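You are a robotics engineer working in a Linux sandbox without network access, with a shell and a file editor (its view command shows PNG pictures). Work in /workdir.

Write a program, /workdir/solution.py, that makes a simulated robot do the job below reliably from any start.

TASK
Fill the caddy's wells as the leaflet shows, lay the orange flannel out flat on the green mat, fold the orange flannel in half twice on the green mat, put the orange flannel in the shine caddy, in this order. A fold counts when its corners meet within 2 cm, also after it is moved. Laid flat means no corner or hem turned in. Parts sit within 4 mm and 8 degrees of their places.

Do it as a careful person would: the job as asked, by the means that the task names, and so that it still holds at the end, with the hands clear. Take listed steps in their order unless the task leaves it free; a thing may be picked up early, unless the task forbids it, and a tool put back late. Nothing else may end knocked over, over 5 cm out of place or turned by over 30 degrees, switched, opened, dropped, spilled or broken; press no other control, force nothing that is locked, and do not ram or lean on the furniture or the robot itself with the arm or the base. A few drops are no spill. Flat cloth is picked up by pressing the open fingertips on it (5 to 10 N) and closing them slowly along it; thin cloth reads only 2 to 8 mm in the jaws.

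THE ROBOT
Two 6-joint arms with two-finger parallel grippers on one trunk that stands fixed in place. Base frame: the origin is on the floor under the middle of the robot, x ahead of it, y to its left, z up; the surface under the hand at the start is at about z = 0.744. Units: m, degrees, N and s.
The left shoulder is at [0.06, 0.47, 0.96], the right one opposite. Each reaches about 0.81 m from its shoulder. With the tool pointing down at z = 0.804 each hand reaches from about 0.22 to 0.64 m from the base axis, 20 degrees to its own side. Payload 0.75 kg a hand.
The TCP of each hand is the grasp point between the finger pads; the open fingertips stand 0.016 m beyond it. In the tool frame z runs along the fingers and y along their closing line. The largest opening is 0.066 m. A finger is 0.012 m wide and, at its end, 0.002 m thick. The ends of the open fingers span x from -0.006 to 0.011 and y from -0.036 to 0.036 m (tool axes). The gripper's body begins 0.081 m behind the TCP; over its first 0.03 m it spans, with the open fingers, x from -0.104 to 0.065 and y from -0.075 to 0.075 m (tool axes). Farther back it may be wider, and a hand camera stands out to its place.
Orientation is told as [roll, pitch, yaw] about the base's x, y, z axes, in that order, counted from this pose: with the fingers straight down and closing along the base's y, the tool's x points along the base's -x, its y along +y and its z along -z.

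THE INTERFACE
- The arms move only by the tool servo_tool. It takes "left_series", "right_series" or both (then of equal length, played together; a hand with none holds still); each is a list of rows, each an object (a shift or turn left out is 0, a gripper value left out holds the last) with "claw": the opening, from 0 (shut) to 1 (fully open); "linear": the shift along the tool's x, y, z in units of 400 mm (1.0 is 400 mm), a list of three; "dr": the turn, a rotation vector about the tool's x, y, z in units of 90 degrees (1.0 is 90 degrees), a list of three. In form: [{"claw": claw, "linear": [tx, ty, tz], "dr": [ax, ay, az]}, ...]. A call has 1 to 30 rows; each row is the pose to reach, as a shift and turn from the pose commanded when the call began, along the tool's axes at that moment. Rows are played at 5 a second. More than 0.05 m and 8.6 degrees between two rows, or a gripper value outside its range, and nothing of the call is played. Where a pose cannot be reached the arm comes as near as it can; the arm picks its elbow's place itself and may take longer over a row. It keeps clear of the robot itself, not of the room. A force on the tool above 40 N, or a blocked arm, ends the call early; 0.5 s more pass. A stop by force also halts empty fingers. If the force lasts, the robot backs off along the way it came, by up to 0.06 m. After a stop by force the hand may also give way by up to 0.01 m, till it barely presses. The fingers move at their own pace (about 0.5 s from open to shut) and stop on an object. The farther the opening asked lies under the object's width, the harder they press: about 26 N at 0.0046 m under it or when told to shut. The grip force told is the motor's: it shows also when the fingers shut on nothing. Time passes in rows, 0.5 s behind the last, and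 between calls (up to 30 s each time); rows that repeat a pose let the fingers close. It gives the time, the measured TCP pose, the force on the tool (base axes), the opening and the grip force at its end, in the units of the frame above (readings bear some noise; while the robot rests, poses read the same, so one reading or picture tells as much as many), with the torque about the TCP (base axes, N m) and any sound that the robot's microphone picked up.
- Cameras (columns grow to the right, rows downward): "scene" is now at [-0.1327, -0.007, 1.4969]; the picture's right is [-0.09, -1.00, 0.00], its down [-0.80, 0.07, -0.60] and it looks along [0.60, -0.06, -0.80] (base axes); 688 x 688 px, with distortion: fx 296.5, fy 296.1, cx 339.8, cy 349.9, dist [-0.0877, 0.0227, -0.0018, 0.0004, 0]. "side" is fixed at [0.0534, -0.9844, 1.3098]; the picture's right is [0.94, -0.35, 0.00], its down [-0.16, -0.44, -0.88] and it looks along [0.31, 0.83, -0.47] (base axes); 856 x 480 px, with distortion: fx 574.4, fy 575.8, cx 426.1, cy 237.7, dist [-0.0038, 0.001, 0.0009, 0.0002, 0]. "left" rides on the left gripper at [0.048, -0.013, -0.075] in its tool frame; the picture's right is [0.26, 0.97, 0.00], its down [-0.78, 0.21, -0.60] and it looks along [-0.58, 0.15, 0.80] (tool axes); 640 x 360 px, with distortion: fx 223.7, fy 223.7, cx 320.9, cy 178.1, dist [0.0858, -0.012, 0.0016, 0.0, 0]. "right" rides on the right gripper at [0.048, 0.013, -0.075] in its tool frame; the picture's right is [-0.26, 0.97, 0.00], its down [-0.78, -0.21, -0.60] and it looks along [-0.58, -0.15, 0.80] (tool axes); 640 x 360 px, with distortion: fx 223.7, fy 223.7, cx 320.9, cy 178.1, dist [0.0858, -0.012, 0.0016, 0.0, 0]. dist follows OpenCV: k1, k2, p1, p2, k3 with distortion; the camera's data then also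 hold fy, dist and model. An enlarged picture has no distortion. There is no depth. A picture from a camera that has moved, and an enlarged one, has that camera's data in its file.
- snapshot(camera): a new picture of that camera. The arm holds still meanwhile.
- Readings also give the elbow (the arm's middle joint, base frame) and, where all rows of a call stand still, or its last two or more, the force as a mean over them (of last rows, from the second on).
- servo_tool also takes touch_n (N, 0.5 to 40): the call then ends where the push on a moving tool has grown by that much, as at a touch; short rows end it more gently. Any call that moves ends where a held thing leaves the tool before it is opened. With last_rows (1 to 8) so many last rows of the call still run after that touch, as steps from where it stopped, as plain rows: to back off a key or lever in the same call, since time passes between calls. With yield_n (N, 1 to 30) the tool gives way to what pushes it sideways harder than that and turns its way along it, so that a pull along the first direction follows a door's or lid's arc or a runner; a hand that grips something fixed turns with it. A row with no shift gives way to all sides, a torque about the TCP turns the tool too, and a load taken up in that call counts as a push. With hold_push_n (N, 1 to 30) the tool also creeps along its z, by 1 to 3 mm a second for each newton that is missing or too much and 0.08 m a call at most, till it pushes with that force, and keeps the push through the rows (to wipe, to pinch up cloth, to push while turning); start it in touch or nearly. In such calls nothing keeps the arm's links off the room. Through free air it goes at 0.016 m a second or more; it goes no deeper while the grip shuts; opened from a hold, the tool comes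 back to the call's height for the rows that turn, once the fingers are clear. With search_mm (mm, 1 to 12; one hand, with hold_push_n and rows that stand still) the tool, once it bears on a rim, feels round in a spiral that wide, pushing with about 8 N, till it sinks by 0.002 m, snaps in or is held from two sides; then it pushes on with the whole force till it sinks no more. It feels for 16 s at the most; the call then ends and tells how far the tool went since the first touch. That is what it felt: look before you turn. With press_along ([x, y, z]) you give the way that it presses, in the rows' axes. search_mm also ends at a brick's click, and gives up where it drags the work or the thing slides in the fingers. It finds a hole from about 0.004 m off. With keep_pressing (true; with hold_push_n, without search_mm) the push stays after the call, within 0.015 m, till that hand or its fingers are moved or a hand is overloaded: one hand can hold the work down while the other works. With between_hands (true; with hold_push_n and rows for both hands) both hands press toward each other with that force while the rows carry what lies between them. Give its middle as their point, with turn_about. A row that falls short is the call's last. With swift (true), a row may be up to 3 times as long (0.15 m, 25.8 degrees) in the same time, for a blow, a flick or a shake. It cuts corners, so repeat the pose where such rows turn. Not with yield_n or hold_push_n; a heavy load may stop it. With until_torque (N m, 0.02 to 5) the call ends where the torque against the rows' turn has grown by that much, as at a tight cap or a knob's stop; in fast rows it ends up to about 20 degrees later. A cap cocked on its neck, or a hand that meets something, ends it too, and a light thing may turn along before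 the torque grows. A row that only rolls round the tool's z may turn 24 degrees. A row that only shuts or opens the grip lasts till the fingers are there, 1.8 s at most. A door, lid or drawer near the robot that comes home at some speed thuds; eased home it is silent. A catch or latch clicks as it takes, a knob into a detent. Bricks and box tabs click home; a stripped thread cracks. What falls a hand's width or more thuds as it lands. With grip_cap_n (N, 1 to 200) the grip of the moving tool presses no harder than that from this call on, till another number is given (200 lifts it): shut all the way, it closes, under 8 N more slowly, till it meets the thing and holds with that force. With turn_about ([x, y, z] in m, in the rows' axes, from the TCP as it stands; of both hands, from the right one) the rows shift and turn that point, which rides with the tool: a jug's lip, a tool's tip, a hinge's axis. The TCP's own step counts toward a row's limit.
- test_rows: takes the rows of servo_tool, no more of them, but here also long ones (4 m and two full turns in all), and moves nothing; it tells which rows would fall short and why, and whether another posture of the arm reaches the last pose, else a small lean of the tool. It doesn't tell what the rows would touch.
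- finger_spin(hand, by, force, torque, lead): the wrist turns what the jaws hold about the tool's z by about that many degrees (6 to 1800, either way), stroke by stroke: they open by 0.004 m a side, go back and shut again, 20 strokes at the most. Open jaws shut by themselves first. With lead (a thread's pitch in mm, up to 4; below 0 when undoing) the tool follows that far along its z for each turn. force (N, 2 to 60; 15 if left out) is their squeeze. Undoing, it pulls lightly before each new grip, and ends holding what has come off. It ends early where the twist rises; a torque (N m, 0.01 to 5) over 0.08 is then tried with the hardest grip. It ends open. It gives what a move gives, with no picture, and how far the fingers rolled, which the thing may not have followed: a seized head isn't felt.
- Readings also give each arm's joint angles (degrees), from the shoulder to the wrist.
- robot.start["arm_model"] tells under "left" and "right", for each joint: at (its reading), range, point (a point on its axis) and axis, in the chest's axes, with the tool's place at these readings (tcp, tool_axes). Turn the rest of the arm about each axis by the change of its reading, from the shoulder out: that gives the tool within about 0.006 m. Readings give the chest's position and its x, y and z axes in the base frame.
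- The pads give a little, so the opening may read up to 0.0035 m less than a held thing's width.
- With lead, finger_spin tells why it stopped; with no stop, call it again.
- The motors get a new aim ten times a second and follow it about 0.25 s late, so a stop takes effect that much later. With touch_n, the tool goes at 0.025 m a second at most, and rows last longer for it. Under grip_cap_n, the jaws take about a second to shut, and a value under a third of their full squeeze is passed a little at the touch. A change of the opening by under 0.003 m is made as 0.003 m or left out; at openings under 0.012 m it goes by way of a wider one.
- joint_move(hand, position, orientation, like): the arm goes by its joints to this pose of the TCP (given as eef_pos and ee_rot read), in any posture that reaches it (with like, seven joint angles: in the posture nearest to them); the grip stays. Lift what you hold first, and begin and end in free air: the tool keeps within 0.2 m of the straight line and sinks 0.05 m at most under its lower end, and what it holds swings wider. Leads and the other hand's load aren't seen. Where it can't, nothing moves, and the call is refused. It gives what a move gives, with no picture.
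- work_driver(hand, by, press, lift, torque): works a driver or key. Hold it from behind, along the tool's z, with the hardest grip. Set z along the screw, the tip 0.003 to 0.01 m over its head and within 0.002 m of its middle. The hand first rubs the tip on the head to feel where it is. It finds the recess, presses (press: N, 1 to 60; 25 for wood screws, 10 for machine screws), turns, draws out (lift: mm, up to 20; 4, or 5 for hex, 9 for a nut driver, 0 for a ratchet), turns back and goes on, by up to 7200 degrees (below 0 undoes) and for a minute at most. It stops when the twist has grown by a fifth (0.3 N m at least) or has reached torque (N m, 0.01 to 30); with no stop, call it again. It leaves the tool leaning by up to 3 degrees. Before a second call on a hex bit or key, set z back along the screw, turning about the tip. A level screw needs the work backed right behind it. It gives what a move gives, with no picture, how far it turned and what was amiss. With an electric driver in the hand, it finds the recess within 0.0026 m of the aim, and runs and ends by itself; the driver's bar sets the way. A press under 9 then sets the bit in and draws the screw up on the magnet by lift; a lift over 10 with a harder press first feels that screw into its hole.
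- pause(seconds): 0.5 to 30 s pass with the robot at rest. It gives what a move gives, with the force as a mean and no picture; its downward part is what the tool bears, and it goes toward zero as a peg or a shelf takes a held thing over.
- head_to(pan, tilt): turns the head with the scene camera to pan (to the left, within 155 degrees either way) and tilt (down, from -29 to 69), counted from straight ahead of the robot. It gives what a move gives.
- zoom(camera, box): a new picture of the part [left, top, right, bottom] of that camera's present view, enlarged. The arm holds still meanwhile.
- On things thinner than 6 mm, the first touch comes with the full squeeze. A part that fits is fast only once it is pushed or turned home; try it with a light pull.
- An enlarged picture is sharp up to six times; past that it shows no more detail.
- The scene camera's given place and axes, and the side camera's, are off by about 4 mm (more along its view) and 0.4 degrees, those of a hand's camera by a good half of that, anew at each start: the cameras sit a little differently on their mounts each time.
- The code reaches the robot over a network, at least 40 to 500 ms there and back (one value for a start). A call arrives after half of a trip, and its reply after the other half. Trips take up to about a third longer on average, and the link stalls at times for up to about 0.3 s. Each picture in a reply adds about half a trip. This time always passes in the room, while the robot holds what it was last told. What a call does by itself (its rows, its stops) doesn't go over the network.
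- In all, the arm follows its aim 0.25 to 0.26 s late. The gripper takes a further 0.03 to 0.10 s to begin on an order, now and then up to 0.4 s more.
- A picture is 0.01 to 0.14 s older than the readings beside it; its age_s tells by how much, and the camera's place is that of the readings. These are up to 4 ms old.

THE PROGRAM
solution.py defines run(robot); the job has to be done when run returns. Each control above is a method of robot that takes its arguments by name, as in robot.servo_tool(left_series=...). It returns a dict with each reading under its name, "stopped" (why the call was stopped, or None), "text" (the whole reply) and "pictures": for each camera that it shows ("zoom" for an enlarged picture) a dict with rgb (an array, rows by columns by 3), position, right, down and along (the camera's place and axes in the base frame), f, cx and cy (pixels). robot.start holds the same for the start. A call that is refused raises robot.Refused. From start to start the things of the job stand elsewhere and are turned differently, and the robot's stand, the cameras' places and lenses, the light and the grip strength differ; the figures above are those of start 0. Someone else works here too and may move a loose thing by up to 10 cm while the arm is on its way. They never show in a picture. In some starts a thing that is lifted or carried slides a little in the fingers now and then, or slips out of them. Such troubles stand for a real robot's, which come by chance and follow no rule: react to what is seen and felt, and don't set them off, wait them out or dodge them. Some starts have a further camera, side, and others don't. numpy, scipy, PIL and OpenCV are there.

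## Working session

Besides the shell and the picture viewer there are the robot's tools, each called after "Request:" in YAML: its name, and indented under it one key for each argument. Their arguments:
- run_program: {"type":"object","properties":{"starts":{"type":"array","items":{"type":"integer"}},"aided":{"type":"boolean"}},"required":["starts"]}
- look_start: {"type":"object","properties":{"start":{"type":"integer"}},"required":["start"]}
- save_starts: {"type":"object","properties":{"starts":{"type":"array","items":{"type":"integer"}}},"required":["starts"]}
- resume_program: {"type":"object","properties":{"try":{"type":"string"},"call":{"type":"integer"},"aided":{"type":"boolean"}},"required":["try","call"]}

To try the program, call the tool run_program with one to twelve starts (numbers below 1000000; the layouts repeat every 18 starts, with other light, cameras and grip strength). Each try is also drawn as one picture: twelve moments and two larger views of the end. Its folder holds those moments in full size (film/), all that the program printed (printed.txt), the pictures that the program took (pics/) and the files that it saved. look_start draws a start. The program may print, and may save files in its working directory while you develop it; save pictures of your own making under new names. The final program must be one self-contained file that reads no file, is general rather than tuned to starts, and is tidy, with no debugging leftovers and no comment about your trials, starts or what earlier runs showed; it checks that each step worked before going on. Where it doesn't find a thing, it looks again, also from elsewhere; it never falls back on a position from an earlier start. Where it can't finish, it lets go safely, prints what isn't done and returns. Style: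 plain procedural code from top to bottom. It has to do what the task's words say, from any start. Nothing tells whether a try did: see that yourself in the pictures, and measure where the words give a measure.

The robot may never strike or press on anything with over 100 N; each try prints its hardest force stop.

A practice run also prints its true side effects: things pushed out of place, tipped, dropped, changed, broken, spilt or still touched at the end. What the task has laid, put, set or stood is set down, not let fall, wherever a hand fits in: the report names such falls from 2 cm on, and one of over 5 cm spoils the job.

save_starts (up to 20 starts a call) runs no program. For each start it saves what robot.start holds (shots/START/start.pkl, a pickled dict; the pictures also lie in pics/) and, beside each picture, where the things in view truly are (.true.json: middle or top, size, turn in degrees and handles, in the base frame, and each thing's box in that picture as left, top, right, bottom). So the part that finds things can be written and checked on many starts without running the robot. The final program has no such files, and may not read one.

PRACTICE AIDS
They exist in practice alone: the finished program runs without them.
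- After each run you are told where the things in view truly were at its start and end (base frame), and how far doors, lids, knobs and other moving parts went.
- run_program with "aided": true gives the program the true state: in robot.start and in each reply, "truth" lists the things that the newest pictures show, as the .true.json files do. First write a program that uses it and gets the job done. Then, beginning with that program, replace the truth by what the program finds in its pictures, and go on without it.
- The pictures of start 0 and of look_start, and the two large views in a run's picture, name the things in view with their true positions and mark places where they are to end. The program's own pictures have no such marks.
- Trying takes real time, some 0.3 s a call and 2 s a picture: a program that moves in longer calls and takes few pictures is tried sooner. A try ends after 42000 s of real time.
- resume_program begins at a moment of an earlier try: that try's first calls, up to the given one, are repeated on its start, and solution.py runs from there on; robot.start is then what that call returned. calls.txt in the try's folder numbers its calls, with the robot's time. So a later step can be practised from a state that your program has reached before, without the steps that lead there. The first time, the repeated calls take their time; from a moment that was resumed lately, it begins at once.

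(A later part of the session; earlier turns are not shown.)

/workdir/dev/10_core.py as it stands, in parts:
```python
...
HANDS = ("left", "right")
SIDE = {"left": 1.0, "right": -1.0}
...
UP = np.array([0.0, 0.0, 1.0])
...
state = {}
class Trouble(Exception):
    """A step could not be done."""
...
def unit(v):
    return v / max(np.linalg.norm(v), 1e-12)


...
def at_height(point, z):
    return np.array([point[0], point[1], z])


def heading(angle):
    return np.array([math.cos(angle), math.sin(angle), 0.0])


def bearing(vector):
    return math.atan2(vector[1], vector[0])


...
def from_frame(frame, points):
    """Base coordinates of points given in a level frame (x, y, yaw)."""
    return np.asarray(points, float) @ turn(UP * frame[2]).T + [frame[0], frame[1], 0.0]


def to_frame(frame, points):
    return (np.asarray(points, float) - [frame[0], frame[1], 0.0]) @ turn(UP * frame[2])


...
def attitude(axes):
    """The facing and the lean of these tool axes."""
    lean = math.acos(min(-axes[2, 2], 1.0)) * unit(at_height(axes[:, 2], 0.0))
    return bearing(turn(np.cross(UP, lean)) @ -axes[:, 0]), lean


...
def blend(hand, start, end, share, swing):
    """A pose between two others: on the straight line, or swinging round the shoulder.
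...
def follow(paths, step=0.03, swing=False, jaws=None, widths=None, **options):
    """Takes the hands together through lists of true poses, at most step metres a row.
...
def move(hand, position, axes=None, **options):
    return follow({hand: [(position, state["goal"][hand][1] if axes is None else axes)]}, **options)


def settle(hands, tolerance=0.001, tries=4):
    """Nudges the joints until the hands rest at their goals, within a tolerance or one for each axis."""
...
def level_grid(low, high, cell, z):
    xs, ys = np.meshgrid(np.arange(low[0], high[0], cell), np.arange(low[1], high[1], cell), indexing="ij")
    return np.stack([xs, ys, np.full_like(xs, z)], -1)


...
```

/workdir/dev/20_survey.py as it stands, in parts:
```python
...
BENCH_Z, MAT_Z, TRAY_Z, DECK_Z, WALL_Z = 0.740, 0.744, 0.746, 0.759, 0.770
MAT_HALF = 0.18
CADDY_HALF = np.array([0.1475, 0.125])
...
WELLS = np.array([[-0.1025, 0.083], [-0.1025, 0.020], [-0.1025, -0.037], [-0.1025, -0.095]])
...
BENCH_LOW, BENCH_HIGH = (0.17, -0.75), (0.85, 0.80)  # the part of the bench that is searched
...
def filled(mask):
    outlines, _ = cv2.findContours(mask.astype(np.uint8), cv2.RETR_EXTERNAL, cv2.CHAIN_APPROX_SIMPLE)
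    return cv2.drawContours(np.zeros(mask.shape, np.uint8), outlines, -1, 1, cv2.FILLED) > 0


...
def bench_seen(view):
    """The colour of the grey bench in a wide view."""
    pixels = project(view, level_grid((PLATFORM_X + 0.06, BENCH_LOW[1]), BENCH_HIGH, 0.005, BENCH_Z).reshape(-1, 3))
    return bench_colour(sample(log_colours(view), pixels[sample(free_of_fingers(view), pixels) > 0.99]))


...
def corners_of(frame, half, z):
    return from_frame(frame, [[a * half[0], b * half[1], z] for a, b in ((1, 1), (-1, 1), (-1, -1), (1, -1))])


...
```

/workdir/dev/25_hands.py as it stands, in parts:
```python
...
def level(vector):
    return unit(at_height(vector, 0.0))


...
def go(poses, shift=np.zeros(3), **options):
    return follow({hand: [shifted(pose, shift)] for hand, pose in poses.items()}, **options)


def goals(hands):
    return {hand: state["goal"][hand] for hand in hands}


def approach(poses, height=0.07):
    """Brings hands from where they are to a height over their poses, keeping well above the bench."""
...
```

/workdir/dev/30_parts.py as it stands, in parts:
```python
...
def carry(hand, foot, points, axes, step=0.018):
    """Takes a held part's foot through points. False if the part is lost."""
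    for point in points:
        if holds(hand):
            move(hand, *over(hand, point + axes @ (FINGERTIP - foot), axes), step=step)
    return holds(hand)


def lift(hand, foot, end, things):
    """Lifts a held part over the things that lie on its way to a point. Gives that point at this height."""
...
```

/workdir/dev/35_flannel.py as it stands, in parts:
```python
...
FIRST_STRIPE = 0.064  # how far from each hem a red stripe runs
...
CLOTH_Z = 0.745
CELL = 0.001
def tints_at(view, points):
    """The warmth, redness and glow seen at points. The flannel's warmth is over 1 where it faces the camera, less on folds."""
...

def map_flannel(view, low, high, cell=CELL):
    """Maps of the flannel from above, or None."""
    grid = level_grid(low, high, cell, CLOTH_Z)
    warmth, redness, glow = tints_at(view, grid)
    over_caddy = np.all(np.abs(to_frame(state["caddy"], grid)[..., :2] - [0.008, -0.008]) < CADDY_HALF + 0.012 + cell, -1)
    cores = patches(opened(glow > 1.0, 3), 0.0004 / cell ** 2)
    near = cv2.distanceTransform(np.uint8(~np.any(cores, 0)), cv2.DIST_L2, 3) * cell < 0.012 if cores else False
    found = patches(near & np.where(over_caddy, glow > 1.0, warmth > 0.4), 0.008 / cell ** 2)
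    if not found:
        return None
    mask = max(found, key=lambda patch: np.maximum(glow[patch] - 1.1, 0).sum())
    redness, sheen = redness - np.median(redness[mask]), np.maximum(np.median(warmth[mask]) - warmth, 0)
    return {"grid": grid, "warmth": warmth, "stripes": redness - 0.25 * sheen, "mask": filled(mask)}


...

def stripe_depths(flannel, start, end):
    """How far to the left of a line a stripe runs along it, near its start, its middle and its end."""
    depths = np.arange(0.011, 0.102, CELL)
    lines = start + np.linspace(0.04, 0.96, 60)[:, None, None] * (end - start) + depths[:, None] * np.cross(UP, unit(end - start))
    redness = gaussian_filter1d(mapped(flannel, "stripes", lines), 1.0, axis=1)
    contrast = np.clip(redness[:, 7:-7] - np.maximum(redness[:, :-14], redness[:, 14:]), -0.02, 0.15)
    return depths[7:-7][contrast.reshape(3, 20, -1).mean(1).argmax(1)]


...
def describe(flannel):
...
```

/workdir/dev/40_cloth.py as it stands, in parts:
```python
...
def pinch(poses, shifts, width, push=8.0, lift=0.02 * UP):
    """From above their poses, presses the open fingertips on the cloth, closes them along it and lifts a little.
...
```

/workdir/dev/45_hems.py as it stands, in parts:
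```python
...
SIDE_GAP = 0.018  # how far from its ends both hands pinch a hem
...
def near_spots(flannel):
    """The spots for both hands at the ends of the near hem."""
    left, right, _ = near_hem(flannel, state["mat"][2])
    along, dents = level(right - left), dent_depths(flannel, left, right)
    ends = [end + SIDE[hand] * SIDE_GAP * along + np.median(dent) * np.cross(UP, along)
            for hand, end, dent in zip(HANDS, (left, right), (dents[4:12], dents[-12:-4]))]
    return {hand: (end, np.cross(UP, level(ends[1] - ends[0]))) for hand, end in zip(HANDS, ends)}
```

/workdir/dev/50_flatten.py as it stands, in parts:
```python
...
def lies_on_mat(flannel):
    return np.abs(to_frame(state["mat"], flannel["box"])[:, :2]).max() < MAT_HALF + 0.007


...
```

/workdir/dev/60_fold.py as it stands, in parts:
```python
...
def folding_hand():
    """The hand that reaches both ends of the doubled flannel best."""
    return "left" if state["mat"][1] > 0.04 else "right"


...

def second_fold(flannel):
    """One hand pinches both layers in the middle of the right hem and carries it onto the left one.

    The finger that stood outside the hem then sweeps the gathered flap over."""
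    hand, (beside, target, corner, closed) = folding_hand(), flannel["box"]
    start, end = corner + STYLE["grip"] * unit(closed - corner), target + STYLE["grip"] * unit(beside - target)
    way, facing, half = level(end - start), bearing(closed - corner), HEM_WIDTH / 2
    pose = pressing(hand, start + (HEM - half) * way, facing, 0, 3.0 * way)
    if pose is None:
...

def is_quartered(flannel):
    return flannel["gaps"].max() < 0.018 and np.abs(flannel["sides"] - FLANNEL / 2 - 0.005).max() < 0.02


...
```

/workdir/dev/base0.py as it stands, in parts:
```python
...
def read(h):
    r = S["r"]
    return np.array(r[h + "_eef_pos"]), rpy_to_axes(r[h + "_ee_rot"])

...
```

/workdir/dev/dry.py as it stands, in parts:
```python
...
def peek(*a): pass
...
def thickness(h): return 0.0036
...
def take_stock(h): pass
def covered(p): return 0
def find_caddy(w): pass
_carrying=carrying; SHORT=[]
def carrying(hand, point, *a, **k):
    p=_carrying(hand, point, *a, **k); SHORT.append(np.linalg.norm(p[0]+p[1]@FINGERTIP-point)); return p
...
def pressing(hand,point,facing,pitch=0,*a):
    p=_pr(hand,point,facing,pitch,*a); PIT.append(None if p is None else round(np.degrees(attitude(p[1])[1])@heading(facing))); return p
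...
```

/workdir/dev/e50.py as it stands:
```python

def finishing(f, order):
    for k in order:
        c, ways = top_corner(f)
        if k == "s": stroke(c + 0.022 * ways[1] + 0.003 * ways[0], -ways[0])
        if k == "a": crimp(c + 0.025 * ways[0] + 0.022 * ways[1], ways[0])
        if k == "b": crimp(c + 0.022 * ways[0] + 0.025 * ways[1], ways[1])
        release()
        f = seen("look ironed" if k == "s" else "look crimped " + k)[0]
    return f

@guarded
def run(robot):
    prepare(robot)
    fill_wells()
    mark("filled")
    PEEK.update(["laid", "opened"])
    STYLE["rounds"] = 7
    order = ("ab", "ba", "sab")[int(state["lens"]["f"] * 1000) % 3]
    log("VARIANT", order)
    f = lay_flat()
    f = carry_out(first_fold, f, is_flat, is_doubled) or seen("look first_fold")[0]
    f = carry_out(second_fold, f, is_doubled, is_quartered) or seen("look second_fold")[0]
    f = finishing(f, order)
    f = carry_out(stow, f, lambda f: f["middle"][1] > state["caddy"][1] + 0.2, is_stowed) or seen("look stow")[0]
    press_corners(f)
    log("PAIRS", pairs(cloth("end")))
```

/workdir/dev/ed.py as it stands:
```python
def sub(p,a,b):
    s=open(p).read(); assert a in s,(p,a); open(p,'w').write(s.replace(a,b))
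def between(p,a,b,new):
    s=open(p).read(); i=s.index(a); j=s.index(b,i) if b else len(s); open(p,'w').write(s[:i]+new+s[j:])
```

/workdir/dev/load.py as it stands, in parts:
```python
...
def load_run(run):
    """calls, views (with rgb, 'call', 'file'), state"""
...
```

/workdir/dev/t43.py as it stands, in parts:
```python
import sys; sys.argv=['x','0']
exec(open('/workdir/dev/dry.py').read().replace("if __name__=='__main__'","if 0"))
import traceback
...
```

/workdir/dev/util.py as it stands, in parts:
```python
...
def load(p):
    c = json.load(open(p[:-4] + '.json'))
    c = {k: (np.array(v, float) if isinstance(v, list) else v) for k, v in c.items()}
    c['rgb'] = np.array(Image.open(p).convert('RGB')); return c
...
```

```bash
cd /workdir && sed -n '195,498p' dev/30_parts.py
```

```text
    """Where a well is, from the arc of its rim that a hand's camera sees past the part held over it, or None."""
    place, free = well_place(number), free_of_fingers(view)
    body = [ring(radius + 0.0005, 16)[0] + z * UP for z, radius in zip(*PARTS[number]["profile"])]
    covered = project(view, view["tool"][0] + view["tool"][1] @ foot + np.concatenate(body))
    cv2.fillConvexPoly(free, cv2.convexHull(np.int32(covered)), 0)
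    circle, normals = ring(WELL_RADII[number], 90)
    for reach in (12, 6, 3):
        good, pixels, across = find_edges(view, at_height(place, DECK_Z) + circle, normals, reach, well_to_wood, free)
        fit = least_squares(lambda x: np.r_[edge_misses(view, at_height(x, DECK_Z) + circle[good], pixels, across),
                                            (x - well_place(number)[:2]) / 0.003],
                            place[:2], loss="soft_l1", x_scale=0.002)
        place = at_height(fit.x, TRAY_Z)
    log("WELL", 1000 * (place - well_place(number)), np.sum(np.abs(fit.fun[:-2]) < 1.0))
    return place if np.sum(np.abs(fit.fun[:-2]) < 1.0) >= 12 else None


def leaning_top(views, number):
    """The top of a part that leans in its well, as some pictures show it, or None."""
    part, well, matches = PARTS[number], well_place(number), []
    feet = np.concatenate([around(well + z * UP, 0.004, 0.002) for z in (0.002, 0.005, 0.008, 0.011)])
    if coloured(views[0], [well + 0.007 * UP + ring(0.3 * WELL_RADII[number], 12)[0]], GREEN)[0] > 0.5:
        return None
    for axis in (unit(UP + slope * way) for slope in np.arange(0.1, 0.9, 0.06) for way in LYING):
        scores = np.mean([match_part(view, part, feet, axis, 0.002) for view in views], 0)
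        matches.append((scores.max(), feet[scores.argmax()] + part["height"] * axis))
    score, top = max(matches, key=lambda match: match[0])
    log("LEANING %.2f" % score, top - well, thing(part["name"])["tilt"])
    return top if score > 0.45 - 0.1 * (len(views) - 1) else None


def look_at_wells():
    """Finds the caddy and notes which wells hold their parts. The hands must be out of the way. Gives the picture."""
    view = find_caddy([k for k in range(4) if k not in state["filled"]])
    matches = [spot_part(view, part, around(well_place(k), 0.006, 0.002)) for k, part in enumerate(PARTS)]
    state["filled"] = [k for k, (score, place, _) in enumerate(matches)
                       if score > 0.42 and np.linalg.norm(place - well_place(k)) < 0.006]
    log("WELLS", state["filled"], [("%.2f" % m[0], np.round(1000 * (m[1] - well_place(k))[:2])) for k, m in enumerate(matches)])
    return view


# ---------------------------------------------------------------- filling the wells

CLEAR_Z = BENCH_Z + 0.1  # over the tallest part
PITCHES = np.radians([0, -8, 8, -16, 16, 24, 32])


def open_width(part):
    return min(2 * part["radius"] + 0.018, FULL_OPENING)


def holds(hand):
    return opening(hand) > 0.008


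def hand_room(pose, width, things):
    """How far the hand, open this wide, stays from things: upright cylinders, each as x, y, radius and top."""
    x, y, radius, top = np.transpose(things)
    points = np.stack([np.c_[x, y, np.maximum(top - drop, BENCH_Z)] for drop in (0.0, 0.02, 0.04)])
    along, across, deep = np.moveaxis((points - pose[0]) @ pose[1], -1, 0)
    rise = TIP - deep
    front, back = (np.where(rise < start, 0.008 + 0.3 * rise, size) for start, size in ((0.09, 0.13), (0.07, 0.07)))
    room = np.hypot(np.maximum(np.maximum(-along - front, along - back), 0),
                    np.maximum(np.abs(across) - np.minimum(width / 2 + 0.004 + 0.55 * rise, 0.08), 0)) - radius
    return room.min(initial=0.015, where=rise > -0.005)


def best_grip(hand, part, place, things, pitches):
    """The tool axes and pitch that leave the fingers round a standing part most room, the wrist turned little."""
    natural, tips, width = bearing(outward(hand, place)), place + part["grip"] * UP, open_width(part)
    options = sorted((0.002 * abs(roll) + 0.012 * abs(pitch)
                      - hand_room(tips_at(tips, pitched(natural + roll, pitch)), width, things), natural + roll, pitch)
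                     for roll in np.radians(np.arange(-120, 121, 10)) for pitch in pitches)
    for _, facing, pitch in options:
        if is_free(hand, *tips_at(tips, pitched(facing, pitch)), width):
            return pitched(facing, pitch), pitch
    return None, None


def over(hand, point, axes):
    """The pose with the fingertips at a point, drawn toward the shoulder if the arm can't reach that."""
    position = tips_at(point, axes)[0]
    for _ in range(20):
        if not within_reach(hand, position, axes):
            position = position - 0.004 * outward(hand, position)
    return position, axes


def withdraw(hand, part):
    """Opens the jaws and lifts the hand over all parts."""
    set_jaws({hand: open_width(part)}, 2)
    move(hand, *over(hand, at_height(held_point(hand), CLEAR_Z), state["goal"][hand][1]), step=0.015)
    reset_aim(hand)


def grip_point(part, place, axis, axes):
    if axis[2]:
        return place + part["grip"] * UP
    return foot_of(part, place, axis) + part["waist"] * axis + 0.007 * axes[:, 2]


def pick(hand, part, place, axis, axes):
    """Grips a part, guided by the hand's camera. Gives its foot in the tool's axes, or None with the hand up."""
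    set_jaws({hand: open_width(part)})
    approach({hand: over(hand, at_height(grip_point(part, place, axis, axes), CLEAR_Z), axes)}, 0.0)
    top = place[2] + (part["height"] if axis[2] else 2 * part["radius"]) + 0.012
    for _ in range(2):
        seen = close_look(hand, part, place, axis)
        if seen is None:
            break
        axes = turn(UP * (1 - axis[2]) * (bearing(seen[1]) - bearing(axis))) @ axes
        place, axis = seen
        if move(hand, *tips_at(at_height(grip_point(part, place, axis, axes), top), axes), step=0.015)["stopped"]:
            break
    else:
        settle([hand], 0.0015, 2)
        if not move(hand, *tips_at(grip_point(part, place, axis, axes), axes), step=0.01)["stopped"]:
            settle([hand], 0.001, 2)
            set_jaws({hand: 0.0}, 2)
            show(hand, "gripped")
            if abs(opening(hand) + 0.0015 - 2 * part["radius"]) < 0.005:
                position, axes = hand_pose(hand)
                return (foot_of(part, place, axis) - position) @ axes * [1, 0, 1]
    withdraw(hand, part)
    return None


def carry(hand, foot, points, axes, step=0.018):
    """Takes a held part's foot through points. False if the part is lost."""
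    for point in points:
        if holds(hand):
            move(hand, *over(hand, point + axes @ (FINGERTIP - foot), axes), step=step)
    return holds(hand)


def lift(hand, foot, end, things):
    """Lifts a held part over the things that lie on its way to a point. Gives that point at this height."""
    position, axes = state["goal"][hand]
    start = position + axes @ foot
    x, y, radius, top = np.transpose(things)
    along, across, _ = to_frame(np.r_[start[:2], bearing(end - start)], np.c_[x, y, top]).T
    near = (along > 0) & (along < np.linalg.norm(end - start) + 0.06) & (np.abs(across) < radius + 0.06)
    height = top.max(initial=MAT_Z + 0.005, where=near) + 0.025
    carry(hand, foot, [at_height(start, height)], axes)
    return at_height(end, height)


def stand_on_mat(hand, part, foot, spot, axes, things):
    """Carries a held part to a spot, lowers it till it bears and lets go. False if it was lost on the way."""
    held = carry(hand, foot, [lift(hand, foot, spot, things), spot + 0.022 * UP], axes)
    if held:
        play({hand: [state["aim"][hand]] * 9}, **push_down([hand], 3.0))
        show(hand, "stood")
        held = holds(hand)
    withdraw(hand, part)
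    return held


def stand_up(part, place, axis, spot, things):
    """Takes a fallen part with the fingers slanting toward its foot, tips it upright and stands it at a spot."""
    options = []
    for slant, skew, hand in itertools.product(np.radians([-35, -25, -12, 0, 15]), (0, 0.15, -0.15, 0.3, -0.3), HANDS):
        axes = pitched(bearing(axis) + skew, slant)
        pose = tips_at(grip_point(part, place, axis, axes), axes)
        if is_free(hand, *pose, open_width(part)):
            options.append((slant + abs(skew) - 60 * min(hand_room(pose, open_width(part), things), 0.004),
                            slant, skew, hand))
    if not options:
        state["out of reach"].append(place)
        return
    _, slant, skew, hand = min(options)
    axes = pitched(bearing(axis) + skew, slant)
    log("STAND UP", hand, slant, skew)
    park([other(hand)])
    foot = pick(hand, part, place, axis, axes)
    if foot is not None:
        carry(hand, foot, [at_height(foot_of(part, place, axis), CLEAR_Z)], axes)
        for pitch, facing in itertools.product(slant + np.radians(np.arange(90, 0, -4)), (1.9, 2.2, 1.6, 2.5)):
            axes = pitched(-SIDE[hand] * facing, pitch)
            if is_free(hand, spot + part["radius"] * math.cos(pitch - slant) * UP - axes @ foot, axes):
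                break
        log("TIPPED", math.degrees(pitch - slant), facing)
        carry(hand, foot, [at_height(spot, CLEAR_Z)], axes)
        stand_on_mat(hand, part, foot, spot + part["radius"] * math.cos(pitch - slant) * UP, axes, things)


def insert(number, foot, axes, things):
    """Carries the part in the right hand over the tray to its well and sinks it in. False if it didn't go in."""
    def foot_now():
        position, frame = hand_pose("right")
        return position + frame @ foot

    part, behind = PARTS[number], 0.075 * heading(state["caddy"][2])
    entry = lift("right", foot, from_frame(state["caddy"], [WELLS[0, 0], CADDY_HALF[1], 0.0]) + behind, things)
    lookout_point = at_height(well_place(number) - 0.008 * level(axes[:, 0]), DECK_Z + 0.045)
    if not carry("right", foot, [entry, lookout_point + behind, lookout_point], axes):
        return False
    view = hand_view("right")
    foot = held_foot(view, part, foot)
    well = well_seen(view, number, foot)
    if well is None or not carry("right", foot, [at_height(well, DECK_Z + 0.005)], axes, 0.012):
        return False
    settle(["right"], (0.0007, 0.0007, 0.0025), 12)
    show("right", "over well")
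    carry("right", foot, [at_height(well, DECK_Z - 0.0045)], axes, 0.002)
    show("right", "tried %.4f" % (DECK_Z - foot_now()[2]))
    deepest = min(part["grip"] - 0.004, DECK_Z - TRAY_Z - 0.001)  # the fingertips must stay out of the well
    if foot_now()[2] < DECK_Z - 0.004 and state["readings"]["right_wrist_force"][2] < 9.0:
        carry("right", foot, [at_height(well, DECK_Z - deepest)], axes, 0.003)
    elif holds("right") and deepest > 0.01:
        play({"right": [state["aim"]["right"]] * 3}, search_mm=4, **push_down(["right"], 6.0))
        take_stock("right")
    show("right", "seated %.4f" % (DECK_Z - foot_now()[2]))
    return foot_now()[2] < DECK_Z - 0.65 * deepest and np.linalg.norm((foot_now() - well)[:2]) < 0.007


def straighten(number, view):
    """Brings the top of a part that leans in its well over that well, between loose jaws. False if none leans there."""
    part, well, top = PARTS[number], well_place(number), leaning_top([view], number)
    if top is None:
        return False
    end, natural = well + max(part["height"] - 0.016, 0.015) * UP, bearing(outward("right", well))
    options = [pitched(bearing(top - well) + side * angle, pitch) for angle in np.radians([90, 70, 110, 50])
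               for pitch in PITCHES for side in (1, -1) if abs(wrapped(bearing(top - well) + side * angle - natural)) < 2.1]
    axes = next((axes for axes in options if all(is_free("right", *tips_at(point, axes)) for point in (top, end))), None)
    if axes is None:
        return False
    set_jaws({"right": open_width(part)})
    approach({"right": over("right", at_height(top, CLEAR_Z + 0.01), axes)}, 0.0)
    top = leaning_top([view, hand_view("right")], number)
    if top is not None:
        start = at_height(top + 0.008 * unit(well - top), max(top[2] - 0.016, end[2]))
        follow({"right": [tips_at(start + height * UP, axes) for height in (0.025, 0.0)]}, step=0.008)
        set_jaws({"right": 2 * girth(part, part["height"] - 0.008) + 0.003}, 3)
        if not move("right", *tips_at(end, axes), step=0.003)["stopped"]:
            settle(["right"], 0.001, 3)
            set_jaws({"right": 0.0}, 3)
    withdraw("right", part)
    return True


def free_spot(things):
    """A place on the mat or beside it where both hands reach, as far as need be from other things."""
    x, y, radius, _ = np.transpose(things)
    spots = [np.array([max(0.32, state["mat"][0] - 0.14) + ahead, -0.015 + aside, 0.0])
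             for ahead in (0.0, 0.05, 0.1) for aside in (0.0, 0.02, -0.03)]
    return surface_at(max(spots, key=lambda spot: (np.hypot(x - spot[0], y - spot[1]) - radius).min(initial=0.05)))


def hand_over(part, place, spot, things):
    """The nearer hand stands a part at a spot. False if it did not get there."""
    hand = nearer_first(place)[0]
    axes, pitch = best_grip(hand, part, place, things, PITCHES)
    spot_axes = None if axes is None else best_grip(hand, part, spot, things, [pitch])[0]
    if spot_axes is None:
        state["out of reach"].append(place)
        return False
    park([other(hand)])
    foot = pick(hand, part, place, UP, axes)
    return foot is not None and stand_on_mat(hand, part, foot, spot, spot_axes, things)


def fill_well(number):
    """One try at a well: the left hand stands the part on the mat, where the right hand takes it."""
    part = PARTS[number]
    place, axis, things = find_part(number)
    spot = free_spot(things)
    if not axis[2]:
        stand_up(part, place, axis, spot, things)
        return
    well_axes, pitch = best_grip("right", part, well_place(number), things, PITCHES)
    spot_axes = None if well_axes is None else best_grip("right", part, spot, things, [pitch])[0]
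    if spot_axes is None:
        raise Trouble(f"the well of the {part['name']} is out of reach")
    log("WELL GRIP", pitch, math.degrees(attitude(well_axes)[0]))
    axes = best_grip("right", part, place, things, [pitch])[0]
    if axes is None:
        if not hand_over(part, place, spot, things):
            return
        place, axes = spot, spot_axes
    park(["left"])
    foot = pick("right", part, place, UP, axes)
    if foot is None:
        return
    if not insert(number, foot, well_axes, things) and holds("right"):
        carry("right", foot, [at_height(held_point("right"), CLEAR_Z + 0.02)], well_axes)
        reset_aim("right")
        stand_on_mat("right", part, foot, spot, spot_axes, things)
    else:
        withdraw("right", part)


def fill_wells():
    """Fills the wells in the leaflet's order, looking at all of them after each try."""
    state["filled"], state["doubted"], state["out of reach"] = [], {}, []
    for _ in range(24):
        park(HANDS)
        view = look_at_wells()
        empty = [number for number in range(4) if number not in state["filled"]]
        mark("wells%d" % _)
        if not empty:
            return
        if not straighten(empty[0], view):
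            fill_well(empty[0])
    raise Trouble("the wells could not all be filled")
```

```bash
cd /workdir && sed -n '1,28p;120,190p' dev/30_parts.py; grep -h "held thing left" runs/{075,076,093,100}_start*/calls.txt | head -3; python3 - <<'EOF'
import pickle,glob,numpy as np
for run in sorted(glob.glob('runs/075_*')+glob.glob('runs/076_*')+glob.glob('runs/093_*')+glob.glob('runs/100_*')):
    try: calls,views,st=pickle.load(open(run+'/log.pkl','rb'))
    except Exception: continue
    for i,(n,a,r) in enumerate(calls):
        if r.get('stopped') and 'held thing' in r['stopped']:
            h='left' if 'left hand' in r['stopped'] else 'right'
            if calls[i-1][2].get(h+'_grip_width',0)>.02 and calls[i-1][2].get(h+'_finger_force',0)>10:
                log=[l for l in open(run+'/log.txt') if l.split(' ')[0].isdigit() and int(l.split()[0])>i and ' SEEN ' in l][:1]
                print(run[5:],i+1,h,r['stopped'][8:17],np.round(r[h+'_eef_pos'],3),calls[i-1][2][h+'_grip_width'],log[0].split('SEEN')[1].strip()[-42:] if log else '')
EOF
```

```text
# ---------------------------------------------------------------- seeing the parts

# Colours as weights of log red, green and blue, and the range of their sum, taken relative to the bench.
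RED, WOOD, GREY = ((1, -1, 0), 0.4, 3.0), ((1, 0, -1), 0.25, 1.15), ((1, 0, -1), -0.4, 0.2)
BLACK, PALE, WARM = ((1, 1, 1), -9.0, -1.0), ((1, 1, 1), -0.3, 9.0), ((1, 0, -1), 0.3, 2.0)
GREEN = ((-1, 1, 0), 0.1, 3.0)
# The parts in the order of the leaflet and of the wells, in metres from their feet. "profile" gives heights and radii,
# "rims" the heights of sharp edges, "top" the colour on top and "bands" that of the side at some heights. "grip" is the
# height of the fingertips on a standing part. A fallen one is taken at its "waist", and its axis slopes by "droop".
PARTS = [
    {"name": "wax tin", "radius": 0.028, "height": 0.027, "grip": 0.010, "waist": 0.02, "droop": 0.0,
     "profile": ([0.0, 0.0175, 0.018, 0.0262], [0.027, 0.027, 0.028, 0.028]), "rims": [0.0, 0.018, 0.0262],
     "top": WARM, "bands": [(0.022, RED)]},
    {"name": "dauber", "radius": 0.014, "height": 0.078, "grip": 0.018, "waist": 0.022, "droop": 0.1,
     "profile": ([0.001, 0.0165, 0.017, 0.027, 0.033, 0.048, 0.07, 0.078],
                 [0.0135, 0.0123, 0.014, 0.014, 0.007, 0.0065, 0.009, 0.005]), "rims": [0.001, 0.017, 0.027, 0.078],
     "top": WOOD, "bands": [(0.009, BLACK), (0.055, WOOD)]},
    {"name": "cream jar", "radius": 0.022, "height": 0.048, "grip": 0.018, "waist": 0.026, "droop": 0.0,
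     "profile": ([0.001, 0.033, 0.036, 0.0473], [0.022, 0.022, 0.021, 0.021]), "rims": [0.001, 0.033, 0.036, 0.0473],
     "top": GREY, "bands": [(0.042, BLACK), (0.006, PALE)]},
    {"name": "edge dye bottle", "radius": 0.0165, "height": 0.075, "grip": 0.020, "waist": 0.04, "droop": 0.0,
     "profile": ([0.001, 0.003, 0.057, 0.061, 0.0615, 0.0745], [0.016, 0.0165, 0.0165, 0.0145, 0.0116, 0.0116]),
     "rims": [0.001, 0.0745], "top": GREY, "bands": [(0.068, BLACK)]}]
LYING = [heading(angle) for angle in np.radians(np.arange(0, 360, 12))]




def bench_views():
    """Pictures of the bench, each with the places that it shows: from the scene camera, then from the hands'."""
    middle = state["mat"][1]
    for low, high in (((0.19, -0.1), (0.66, middle + 0.57)), ((0.19, middle - 0.52), (0.66, -0.08))):
        view = scene_zoom(corners_of(np.r_[np.add(low, high) / 2, 0], np.subtract(high, low) / 2, BENCH_Z + 0.03))
        yield view, surface_at(level_grid(low, high, 0.003, 0.0).reshape(-1, 3))
    for x, y in [(x, y) for x in (0.27, 0.46) for y in middle + np.arange(0.45, -0.4, -0.2)]:
        hand = "left" if y > 0 else "right"
        facing = -SIDE[hand] * math.pi / 3
        park([other(hand)])
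        approach({hand: carrying(hand, np.array([x, y, 0.9]) - 0.04 * heading(facing), facing)}, 0.0)
        view = hand_view(hand)
        state["bench"] = bench_seen(view)
        yield view, surface_at(around(np.array([x, y, 0.0]), 0.105, 0.003))


def find_part(number):
    """A part's place and axis, and the things that the fingers must keep off: x, y, radius and top of each."""
    wide = scene_view()
    state["bench"] = bench_seen(wide)
    things = [np.r_[point[:2], 0.0, WALL_Z] for point in from_frame(state["caddy"], box_outline(
        wide, state["caddy"], CADDY_HALF - 0.003, lambda side: WALL_Z, 25)[0]) if surface_at(point)[2] < DECK_Z]
    things += [np.r_[well_place(k)[:2], PARTS[k]["radius"], TRAY_Z + PARTS[k]["height"]] for k in state["filled"]]
    heap = map_flannel(wide, BENCH_LOW, BENCH_HIGH, 0.003)
    if heap is not None:
        things += [np.r_[point[:2], 0.0, BENCH_Z + 0.025] for point in heap["grid"][heap["mask"]][::20]]
    for count, (view, places) in enumerate(bench_views()):
        if count == 0:
            others = [(part, spot_part(view, part, places)) for k, part in enumerate(PARTS)
                      if k != number and k not in state["filled"]]
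            things += [np.r_[place[:2], part["radius"], place[2] + part["height"]]
                       for part, (score, place, _) in others if score > 0.44]
        for axes, least in (([UP], 0.47), (LYING, 0.52)):
            doubted = state["doubted"].setdefault((number, count, len(axes)), [])
            shunned = np.reshape(doubted + state["out of reach"], (-1, 3))
            fresh = np.all(np.linalg.norm(places[:, None] - shunned, axis=2) > 0.02, 1)
            score, place, axis = spot_part(view, PARTS[number], places[fresh], axes)
            log("SEEN", PARTS[number]["name"], count, "%.2f" % score, place, axis, thing(PARTS[number]["name"])["centre"], thing(PARTS[number]["name"])["tilt"])
            if score > least:
                if score < least + 0.13:
                    doubted.append(place)
                return place, axis, things
    raise Trouble(f"the {PARTS[number]['name']} was not found")


def close_look(hand, part, place, axis):
    """The place and axis of a part under a hand, as the hand's camera sees it, or None if it isn't there."""
    view = hand_view(hand)
    state["bench"] = bench_seen(view)
    score, place, axis = spot_part(view, part, around(place, 0.016, 0.002), fanned(axis, (-12, 0, 12)))
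    log("CLOSE", hand, part["name"], "%.2f" % score, place, axis, thing(part["name"])["centre"])
    return (place, axis) if score > 0.56 else None


def held_foot(view, part, foot):
    """The foot of an upright part in the fingers, in tool axes, with any slide or shift that the hand's camera shows."""
    position, axes = view["tool"]
    place = position + axes @ (foot + [0.0, -0.0011, 0.0])
    slides = place - np.outer(np.arange(-0.003, 0.025, 0.001), UP)
    scores = match_part(view, part, slides, UP, 0.003)
    if scores.max() > max(0.3, scores[:7].max() + 0.1):
        place = slides[scores.argmax()]
    near = around(place, 0.003, 0.00025)
    fits = match_part(view, part, near, UP, 0.0005) - 0.03 * (np.linalg.norm(near - place, axis=1) / 0.001) ** 2
    log("HELD", "%.3f %.2f %.2f" % (0.001 * scores.argmax() - 0.003, scores.max(), fits.max()), np.round(1000 * (near[fits.argmax()] - place) @ axes, 1), opening(view["hand"]))
    return (near[fits.argmax()] - position) @ axes


def well_place(number):
075_start16 162 left in row 8  [0.418 0.157 0.811] 0.0429  0.74  ] [0. 0. 1.] [0.413, 0.22, 0.764] 0
075_start31 120 left in row 5  [0.413 0.387 0.848] 0.0424 0.74  ] [0. 0. 1.] [0.408, 0.389, 0.764] 0
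076_start3 38 right in row 3  [ 0.323 -0.017  0.821] 0.0546  0.744 ] [0. 0. 1.] [0.3, -0.029, 0.757] 0
076_start31 19 left in row 5  [0.398 0.171 0.845] 0.0544 0.74  ] [0. 0. 1.] [0.391, 0.179, 0.753] 0
076_start9 40 right in row 9  [ 0.411 -0.136  0.818] 0.0545 .744 ] [0. 0. 1.] [0.371, -0.105, 0.757] 0
093_start24 40 right in row 6  [ 0.369 -0.103  0.823] 0.0545 0.744 ] [0. 0. 1.] [0.318, -0.03, 0.757] 0
093_start7 153 right in row 12 [ 0.37  -0.196  0.831] 0.043 0.74  ] [0. 0. 1.] [0.357, -0.16, 0.768] 0
100_start11 40 right in row 3  [ 0.331 -0.012  0.816] 0.0541 .744 ] [0. 0. 1.] [0.328, -0.016, 0.757] 0
100_start22 20 left in row 6  [0.359 0.091 0.803] 0.0542 0.74  ] [0. 0. 1.] [0.358, 0.117, 0.753] 0
100_start31 142 right in row 3  [ 0.334 -0.008  0.835] 0.0432 .744 ] [0. 0. 1.] [0.325, -0.005, 0.768] 0
100_start31 163 right in row 3  [ 0.332 -0.006  0.838] 0.0432 .744 ] [0. 0. 1.] [0.323, -0.004, 0.768] 0
```

```bash
cd /workdir
cat > /tmp/p.py <<'EOF'
exec(open('dev/ed.py').read())
between('dev/30_parts.py','def lift(hand, foot, end, things):','def stand_on_mat','''def set_off(hand, foot, end, axes, things):
    """Carries a held part toward an end, low while the way is clear, and lifts it. Gives that end at this height."""
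    first = state["goal"][hand]
    start = first[0] + first[1] @ foot
    length = np.linalg.norm((end - start)[:2])
    x, y, radius, top = np.transpose(things)
    along, across, _ = to_frame(np.r_[start[:2], bearing(end - start)], np.c_[x, y, top]).T
    near = (along > 0) & (along < length + 0.06) & (np.abs(across) < radius + 0.06)
    height = top.max(initial=MAT_Z, where=near) + 0.025
    share = max((along - radius - 0.085).min(initial=length, where=near), 0.0) / (length + 0.001)
    low = at_height(start + share * (end - start), MAT_Z + 0.018)
    carry(hand, foot, [at_height(start, low[2])], first[1])
    carry(hand, foot, [low, at_height(low, height)], blend(hand, first, (end, axes), share, False)[1])
    return at_height(end, height)


''')
sub('dev/30_parts.py','[lift(hand, foot, spot, things), spot','[set_off(hand, foot, spot, axes, things), spot')
sub('dev/30_parts.py','entry = lift("right", foot, from_frame(state["caddy"], [WELLS[0, 0], CADDY_HALF[1], 0.0]) + behind, things)','entry = set_off("right", foot, from_frame(state["caddy"], [WELLS[0, 0], CADDY_HALF[1], 0.0]) + behind, axes, things)')
EOF
sed -n '/^def stand_up/,/^def insert/p' dev/30_parts.py | tail -14 | head -3; grep -n "stand_on_mat" dev/30_parts.py
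```

```text
    park([other(hand)])
    foot = pick(hand, part, place, axis, axes)
    if foot is not None:
341:def stand_on_mat(hand, part, foot, spot, axes, things):
377:        stand_on_mat(hand, part, foot, spot + part["radius"] * math.cos(pitch - slant) * UP, axes, things)
453:    return foot is not None and stand_on_mat(hand, part, foot, spot, spot_axes, things)
481:        stand_on_mat("right", part, foot, spot, spot_axes, things)
```

```bash
cd /workdir && sed -i 's/    low = at_height(start + share \* (end - start), MAT_Z + 0.018)/    low = at_height(start + share * (end - start), max(start[2], MAT_Z + 0.018))/' /tmp/p.py && cat >> /tmp/p.py <<'EOF'
sub('dev/35_flannel.py','''def stripe_depths(flannel, start, end):
    """How far to the left of a line a stripe runs along it, near its start, its middle and its end."""''','''def stripe_depths(flannel, start, end, parts=3):
    """How far to the left of a line a stripe runs along it, in so many parts of its length."""''')
sub('dev/35_flannel.py','contrast.reshape(3, 20, -1)','contrast.reshape(parts, 60 // parts, -1)')
sub('dev/35_flannel.py','''    redness, sheen = redness - np.median(redness[mask]), np.maximum(np.median(warmth[mask]) - warmth, 0)
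    return {"grid": grid, "warmth": warmth, "stripes": redness - 0.25 * sheen, "mask": filled(mask)}''','''    return {"grid": grid, "warmth": warmth, "stripes": stripes_in(warmth, redness, mask), "mask": filled(mask)}''')
sub('dev/35_flannel.py','''def map_flannel(view''','''def stripes_in(warmth, redness, mask):
    """How much redder than the rest of the flannel each place is, without the sheen of its slopes."""
    return redness - np.median(redness[mask]) - 0.25 * np.maximum(np.median(warmth[mask]) - warmth, 0)


def map_flannel(view''')
sub('dev/45_hems.py','''    ends = [end + SIDE[hand] * SIDE_GAP * along + np.median(dent) * np.cross(UP, along)
            for hand, end, dent in zip(HANDS, (left, right), (dents[4:12], dents[-12:-4]))]''','''    ends = [end + SIDE[hand] * 0.012 * along + np.median(dent) * np.cross(UP, along)
            for hand, end, dent in zip(HANDS, (left, right), (dents[3:10], dents[-10:-3]))]''')
sub('dev/45_hems.py','"""The spots for both hands at the ends of the near hem."""','"""The spots for both hands at the very ends of the near hem, so that its corners can\'t curl."""')
sub('dev/50_flatten.py','< MAT_HALF + 0.007','< MAT_HALF + 0.012')
between('dev/60_fold.py','def second_fold','def is_quartered','''def shortfall(target, along, way):
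    """How far the carried layers would end short of the hem that runs along from a target, as their stripe tells."""
    low, high = target + 0.04 * along - 0.08 * way - 0.065, target + 0.04 * along - 0.08 * way + 0.065
    grid = level_grid(low, high, CELL, CLOTH_Z + 0.01)
    warmth, redness, _ = tints_at(scene_zoom(corners_of(np.r_[(low + high)[:2] / 2, 0.0], (0.1, 0.1), CLOTH_Z)), grid)
    VIEWS[-1][1]["tag"] = "look laid"; cloth("laid")
    if np.mean(warmth > 0.9) < 0.1:
        return 0.0
    start = target - 0.025 * way
    depth = stripe_depths({"grid": grid, "stripes": stripes_in(warmth, redness, warmth > 0.9)},
                          start + 0.065 * along, start + 0.008 * along, 1)[0]
    log("STRIPE %.0f" % (1000 * depth + 25))
    return depth + 0.025 - FIRST_STRIPE


def second_fold(flannel):
    """One hand pinches both layers in the middle of the right hem and carries it onto the left one.

    The finger that stood outside the hem then sweeps the gathered flap over."""
    hand, (beside, target, corner, closed) = folding_hand(), flannel["box"]
    start, end = corner + 0.06 * unit(closed - corner), target + 0.057 * unit(beside - target)
    way, facing, flap, width = level(end - start), bearing(closed - corner), 0.044, 0.056
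    pose = pressing(hand, start + (flap - width / 2) * way, facing, 0, 3.0 * way)
    if pose is None:
        raise Trouble("the flannel's hem is out of reach")

    def over(share, height, beyond=0.0, spread=0.0):
        point = at_height(start + flap * way + share * (end - start - 2 * flap * way) + beyond * way, MAT_Z + height)
        tilt = np.degrees(attitude(pose[1])[1] @ heading(facing)) * heading(facing)
        return carrying(hand, point + spread * carrying(hand, point + spread * way, facing, tilt)[1][:, 1], facing, tilt)

    approach({hand: pose})
    if not pinch({hand: pose}, {hand: (width / 2 + 0.001) * way}, width, 10.0, 0.02 * UP + 0.01 * way):
        return
    move(hand, *over(0.24, 0.066), step=0.015)
    share = covered(corner + 0.03 * heading(facing) + 0.015 * way)
    log("THICK %.4f covered %.2f" % (thickness(hand), share)); cloth("lifted")
    if share > 0.3:  # the lower layer stayed behind
        follow({hand: [over(0.1, 0.035), over(0.0, 0.014, -0.012)]}, step=0.015)
        move(hand, *over(0.0, 0.014, -0.032), step=0.004, jaws=0.04)
    else:
        follow({hand: [over(0.47, 0.086), over(0.62, 0.082), over(0.8, 0.056), over(0.95, 0.03), over(1.0, 0.016)]}, step=0.015)
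        settle([hand], 0.001, 2)
        more = np.clip(0.9 * shortfall(target, level(beside - target), way), -0.003, 0.03)
        move(hand, *over(1.0, 0.014, more), step=0.005)
        shortfall(target, level(beside - target), way)
        move(hand, *over(1.0, 0.014, more, 0.02), step=0.004, jaws=0.04)
        peek([hand], "opened")
        follow({hand: [over(1.0, 0.016, more + beyond, 0.02) for beyond in (0.025, 0.048)]}, step=0.007)
    go(goals([hand]), 0.065 * UP, step=0.02)


''')
sub('dev/e50.py','STYLE["rounds"] = 7','STYLE["rounds"] = 10')
sub('dev/e50.py','("ab", "ba", "sab")[int(state["lens"]["f"] * 1000) % 3]','("ab", "ba")[int(state["lens"]["f"] * 1000) % 2]')
sub('dev/e50.py','PEEK.update(["laid", "opened"])','PEEK.update(["opened", "up"])')
sub('dev/dry.py','def covered(p): return 0','def covered(p): return 0\ndef shortfall(*a): return 0.015')
EOF
python3 /tmp/p.py && sed -i 's/    PEEK.update(\["opened", "up"\])/    PEEK.update(["opened"])/; s/^    f = carry_out(second_fold/    PEEK.update(["up"])\n    f = carry_out(second_fold/; s/^    f = finishing(f, order)/    PEEK.clear()\n    f = finishing(f, order)/' dev/e50.py && python3 dev/dry.py 0 f1 f2 && cat > /tmp/t.py <<'EOF'
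exec(open('dev/load.py').read())
def log(*a): print(*a)
def cloth(*a): pass
VIEWS=[[0,{}]]
for n in (3,5,9,19,35):
    calls,views,st=load_run('runs/100_start%d'%n); state.update(st)
    tag=lambda t:[i for i,v in enumerate(views) if v.get('tag','').startswith(t)]
    k=tag('look first_fold')[-1]
    state['bench']=bench_seen(views[k-1]); r=map_flannel(views[k-1],BENCH_LOW,BENCH_HIGH,.003); p=r['grid'][r['mask']]
    f=describe(map_flannel(views[k],p.min(0)-.025,p.max(0)+.025)); beside,target,corner,closed=f['box']
    scene_zoom=lambda r: views[tag('look laid')[-1]]
    shortfall(target,level(beside-target),level(target-corner))
EOF
python3 /tmp/t.py; dev/build.sh dev/_cache.py dev/e50.py
```

```text
f1  0 [14, 14]  l q2< 73 q4  -17..  0 q5  38.. 96 q6   -0.. 61 j 11 x0.229 r q2< 54 q4   -0.. 29 q5  22.. 89 q6  -89..  0 j 10 x0.229 short 0 clash 0
f1  1 [14, 14]  l q2< 74 q4  -50..  0 q5  16.. 92 q6   -0.. 98 j 11 x0.246 r q2< 71 q4   -0.. 25 q5  28.. 89 q6  -79..  0 j 11 x0.247 short 10 clash 0
f1  5 [14, 14]  l q2< 71 q4  -21..  0 q5  28.. 89 q6   -0.. 75 j 10 x0.229 r q2< 73 q4   -0.. 28 q5  27.. 95 q6  -76..  0 j 12 x0.229 short 0 clash 0
f1 11 [14, 14]  l q2< 72 q4  -19..  0 q5  30.. 89 q6   -0.. 71 j 12 x0.229 r q2< 71 q4   -0.. 19 q5  30.. 89 q6  -75..  0 j 11 x0.229 short 0 clash 0
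f1 16 [14, 14]  l q2< 72 q4  -23..  0 q5  33.. 89 q6   -0.. 76 j 15 x0.246 r q2< 73 q4   -0.. 19 q5  33.. 89 q6  -74..  0 j 12 x0.246 short 0 clash 0
f2  0 [0]  r q2< 72 q4   -0..  4 q5  40.. 89 q6   -0.. 60 j 11 x0.263 short 0 clash 0
f2  1 [0]  r q2< 73 q4   -0..  4 q5  42.. 89 q6   -0.. 58 j 11 x0.271 short 0 clash 0
f2  5 [14]  l q2< 74 q4   -0.. 20 q5  25.. 89 q6  -68..  0 j 10 x0.278 short 0 clash 0
f2 11 [0]  r q2< 73 q4   -0..  3 q5  36.. 89 q6   -0.. 63 j  9 x0.243 short 0 clash 0
f2 16 [0]  r q2< 73 q4   -0..  3 q5  34.. 89 q6   -0.. 61 j 10 x0.250 short 0 clash 0
STRIPE 71
STRIPE 76
STRIPE 73
STRIPE 87
STRIPE 94
2427 solution.py
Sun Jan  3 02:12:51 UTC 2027
```

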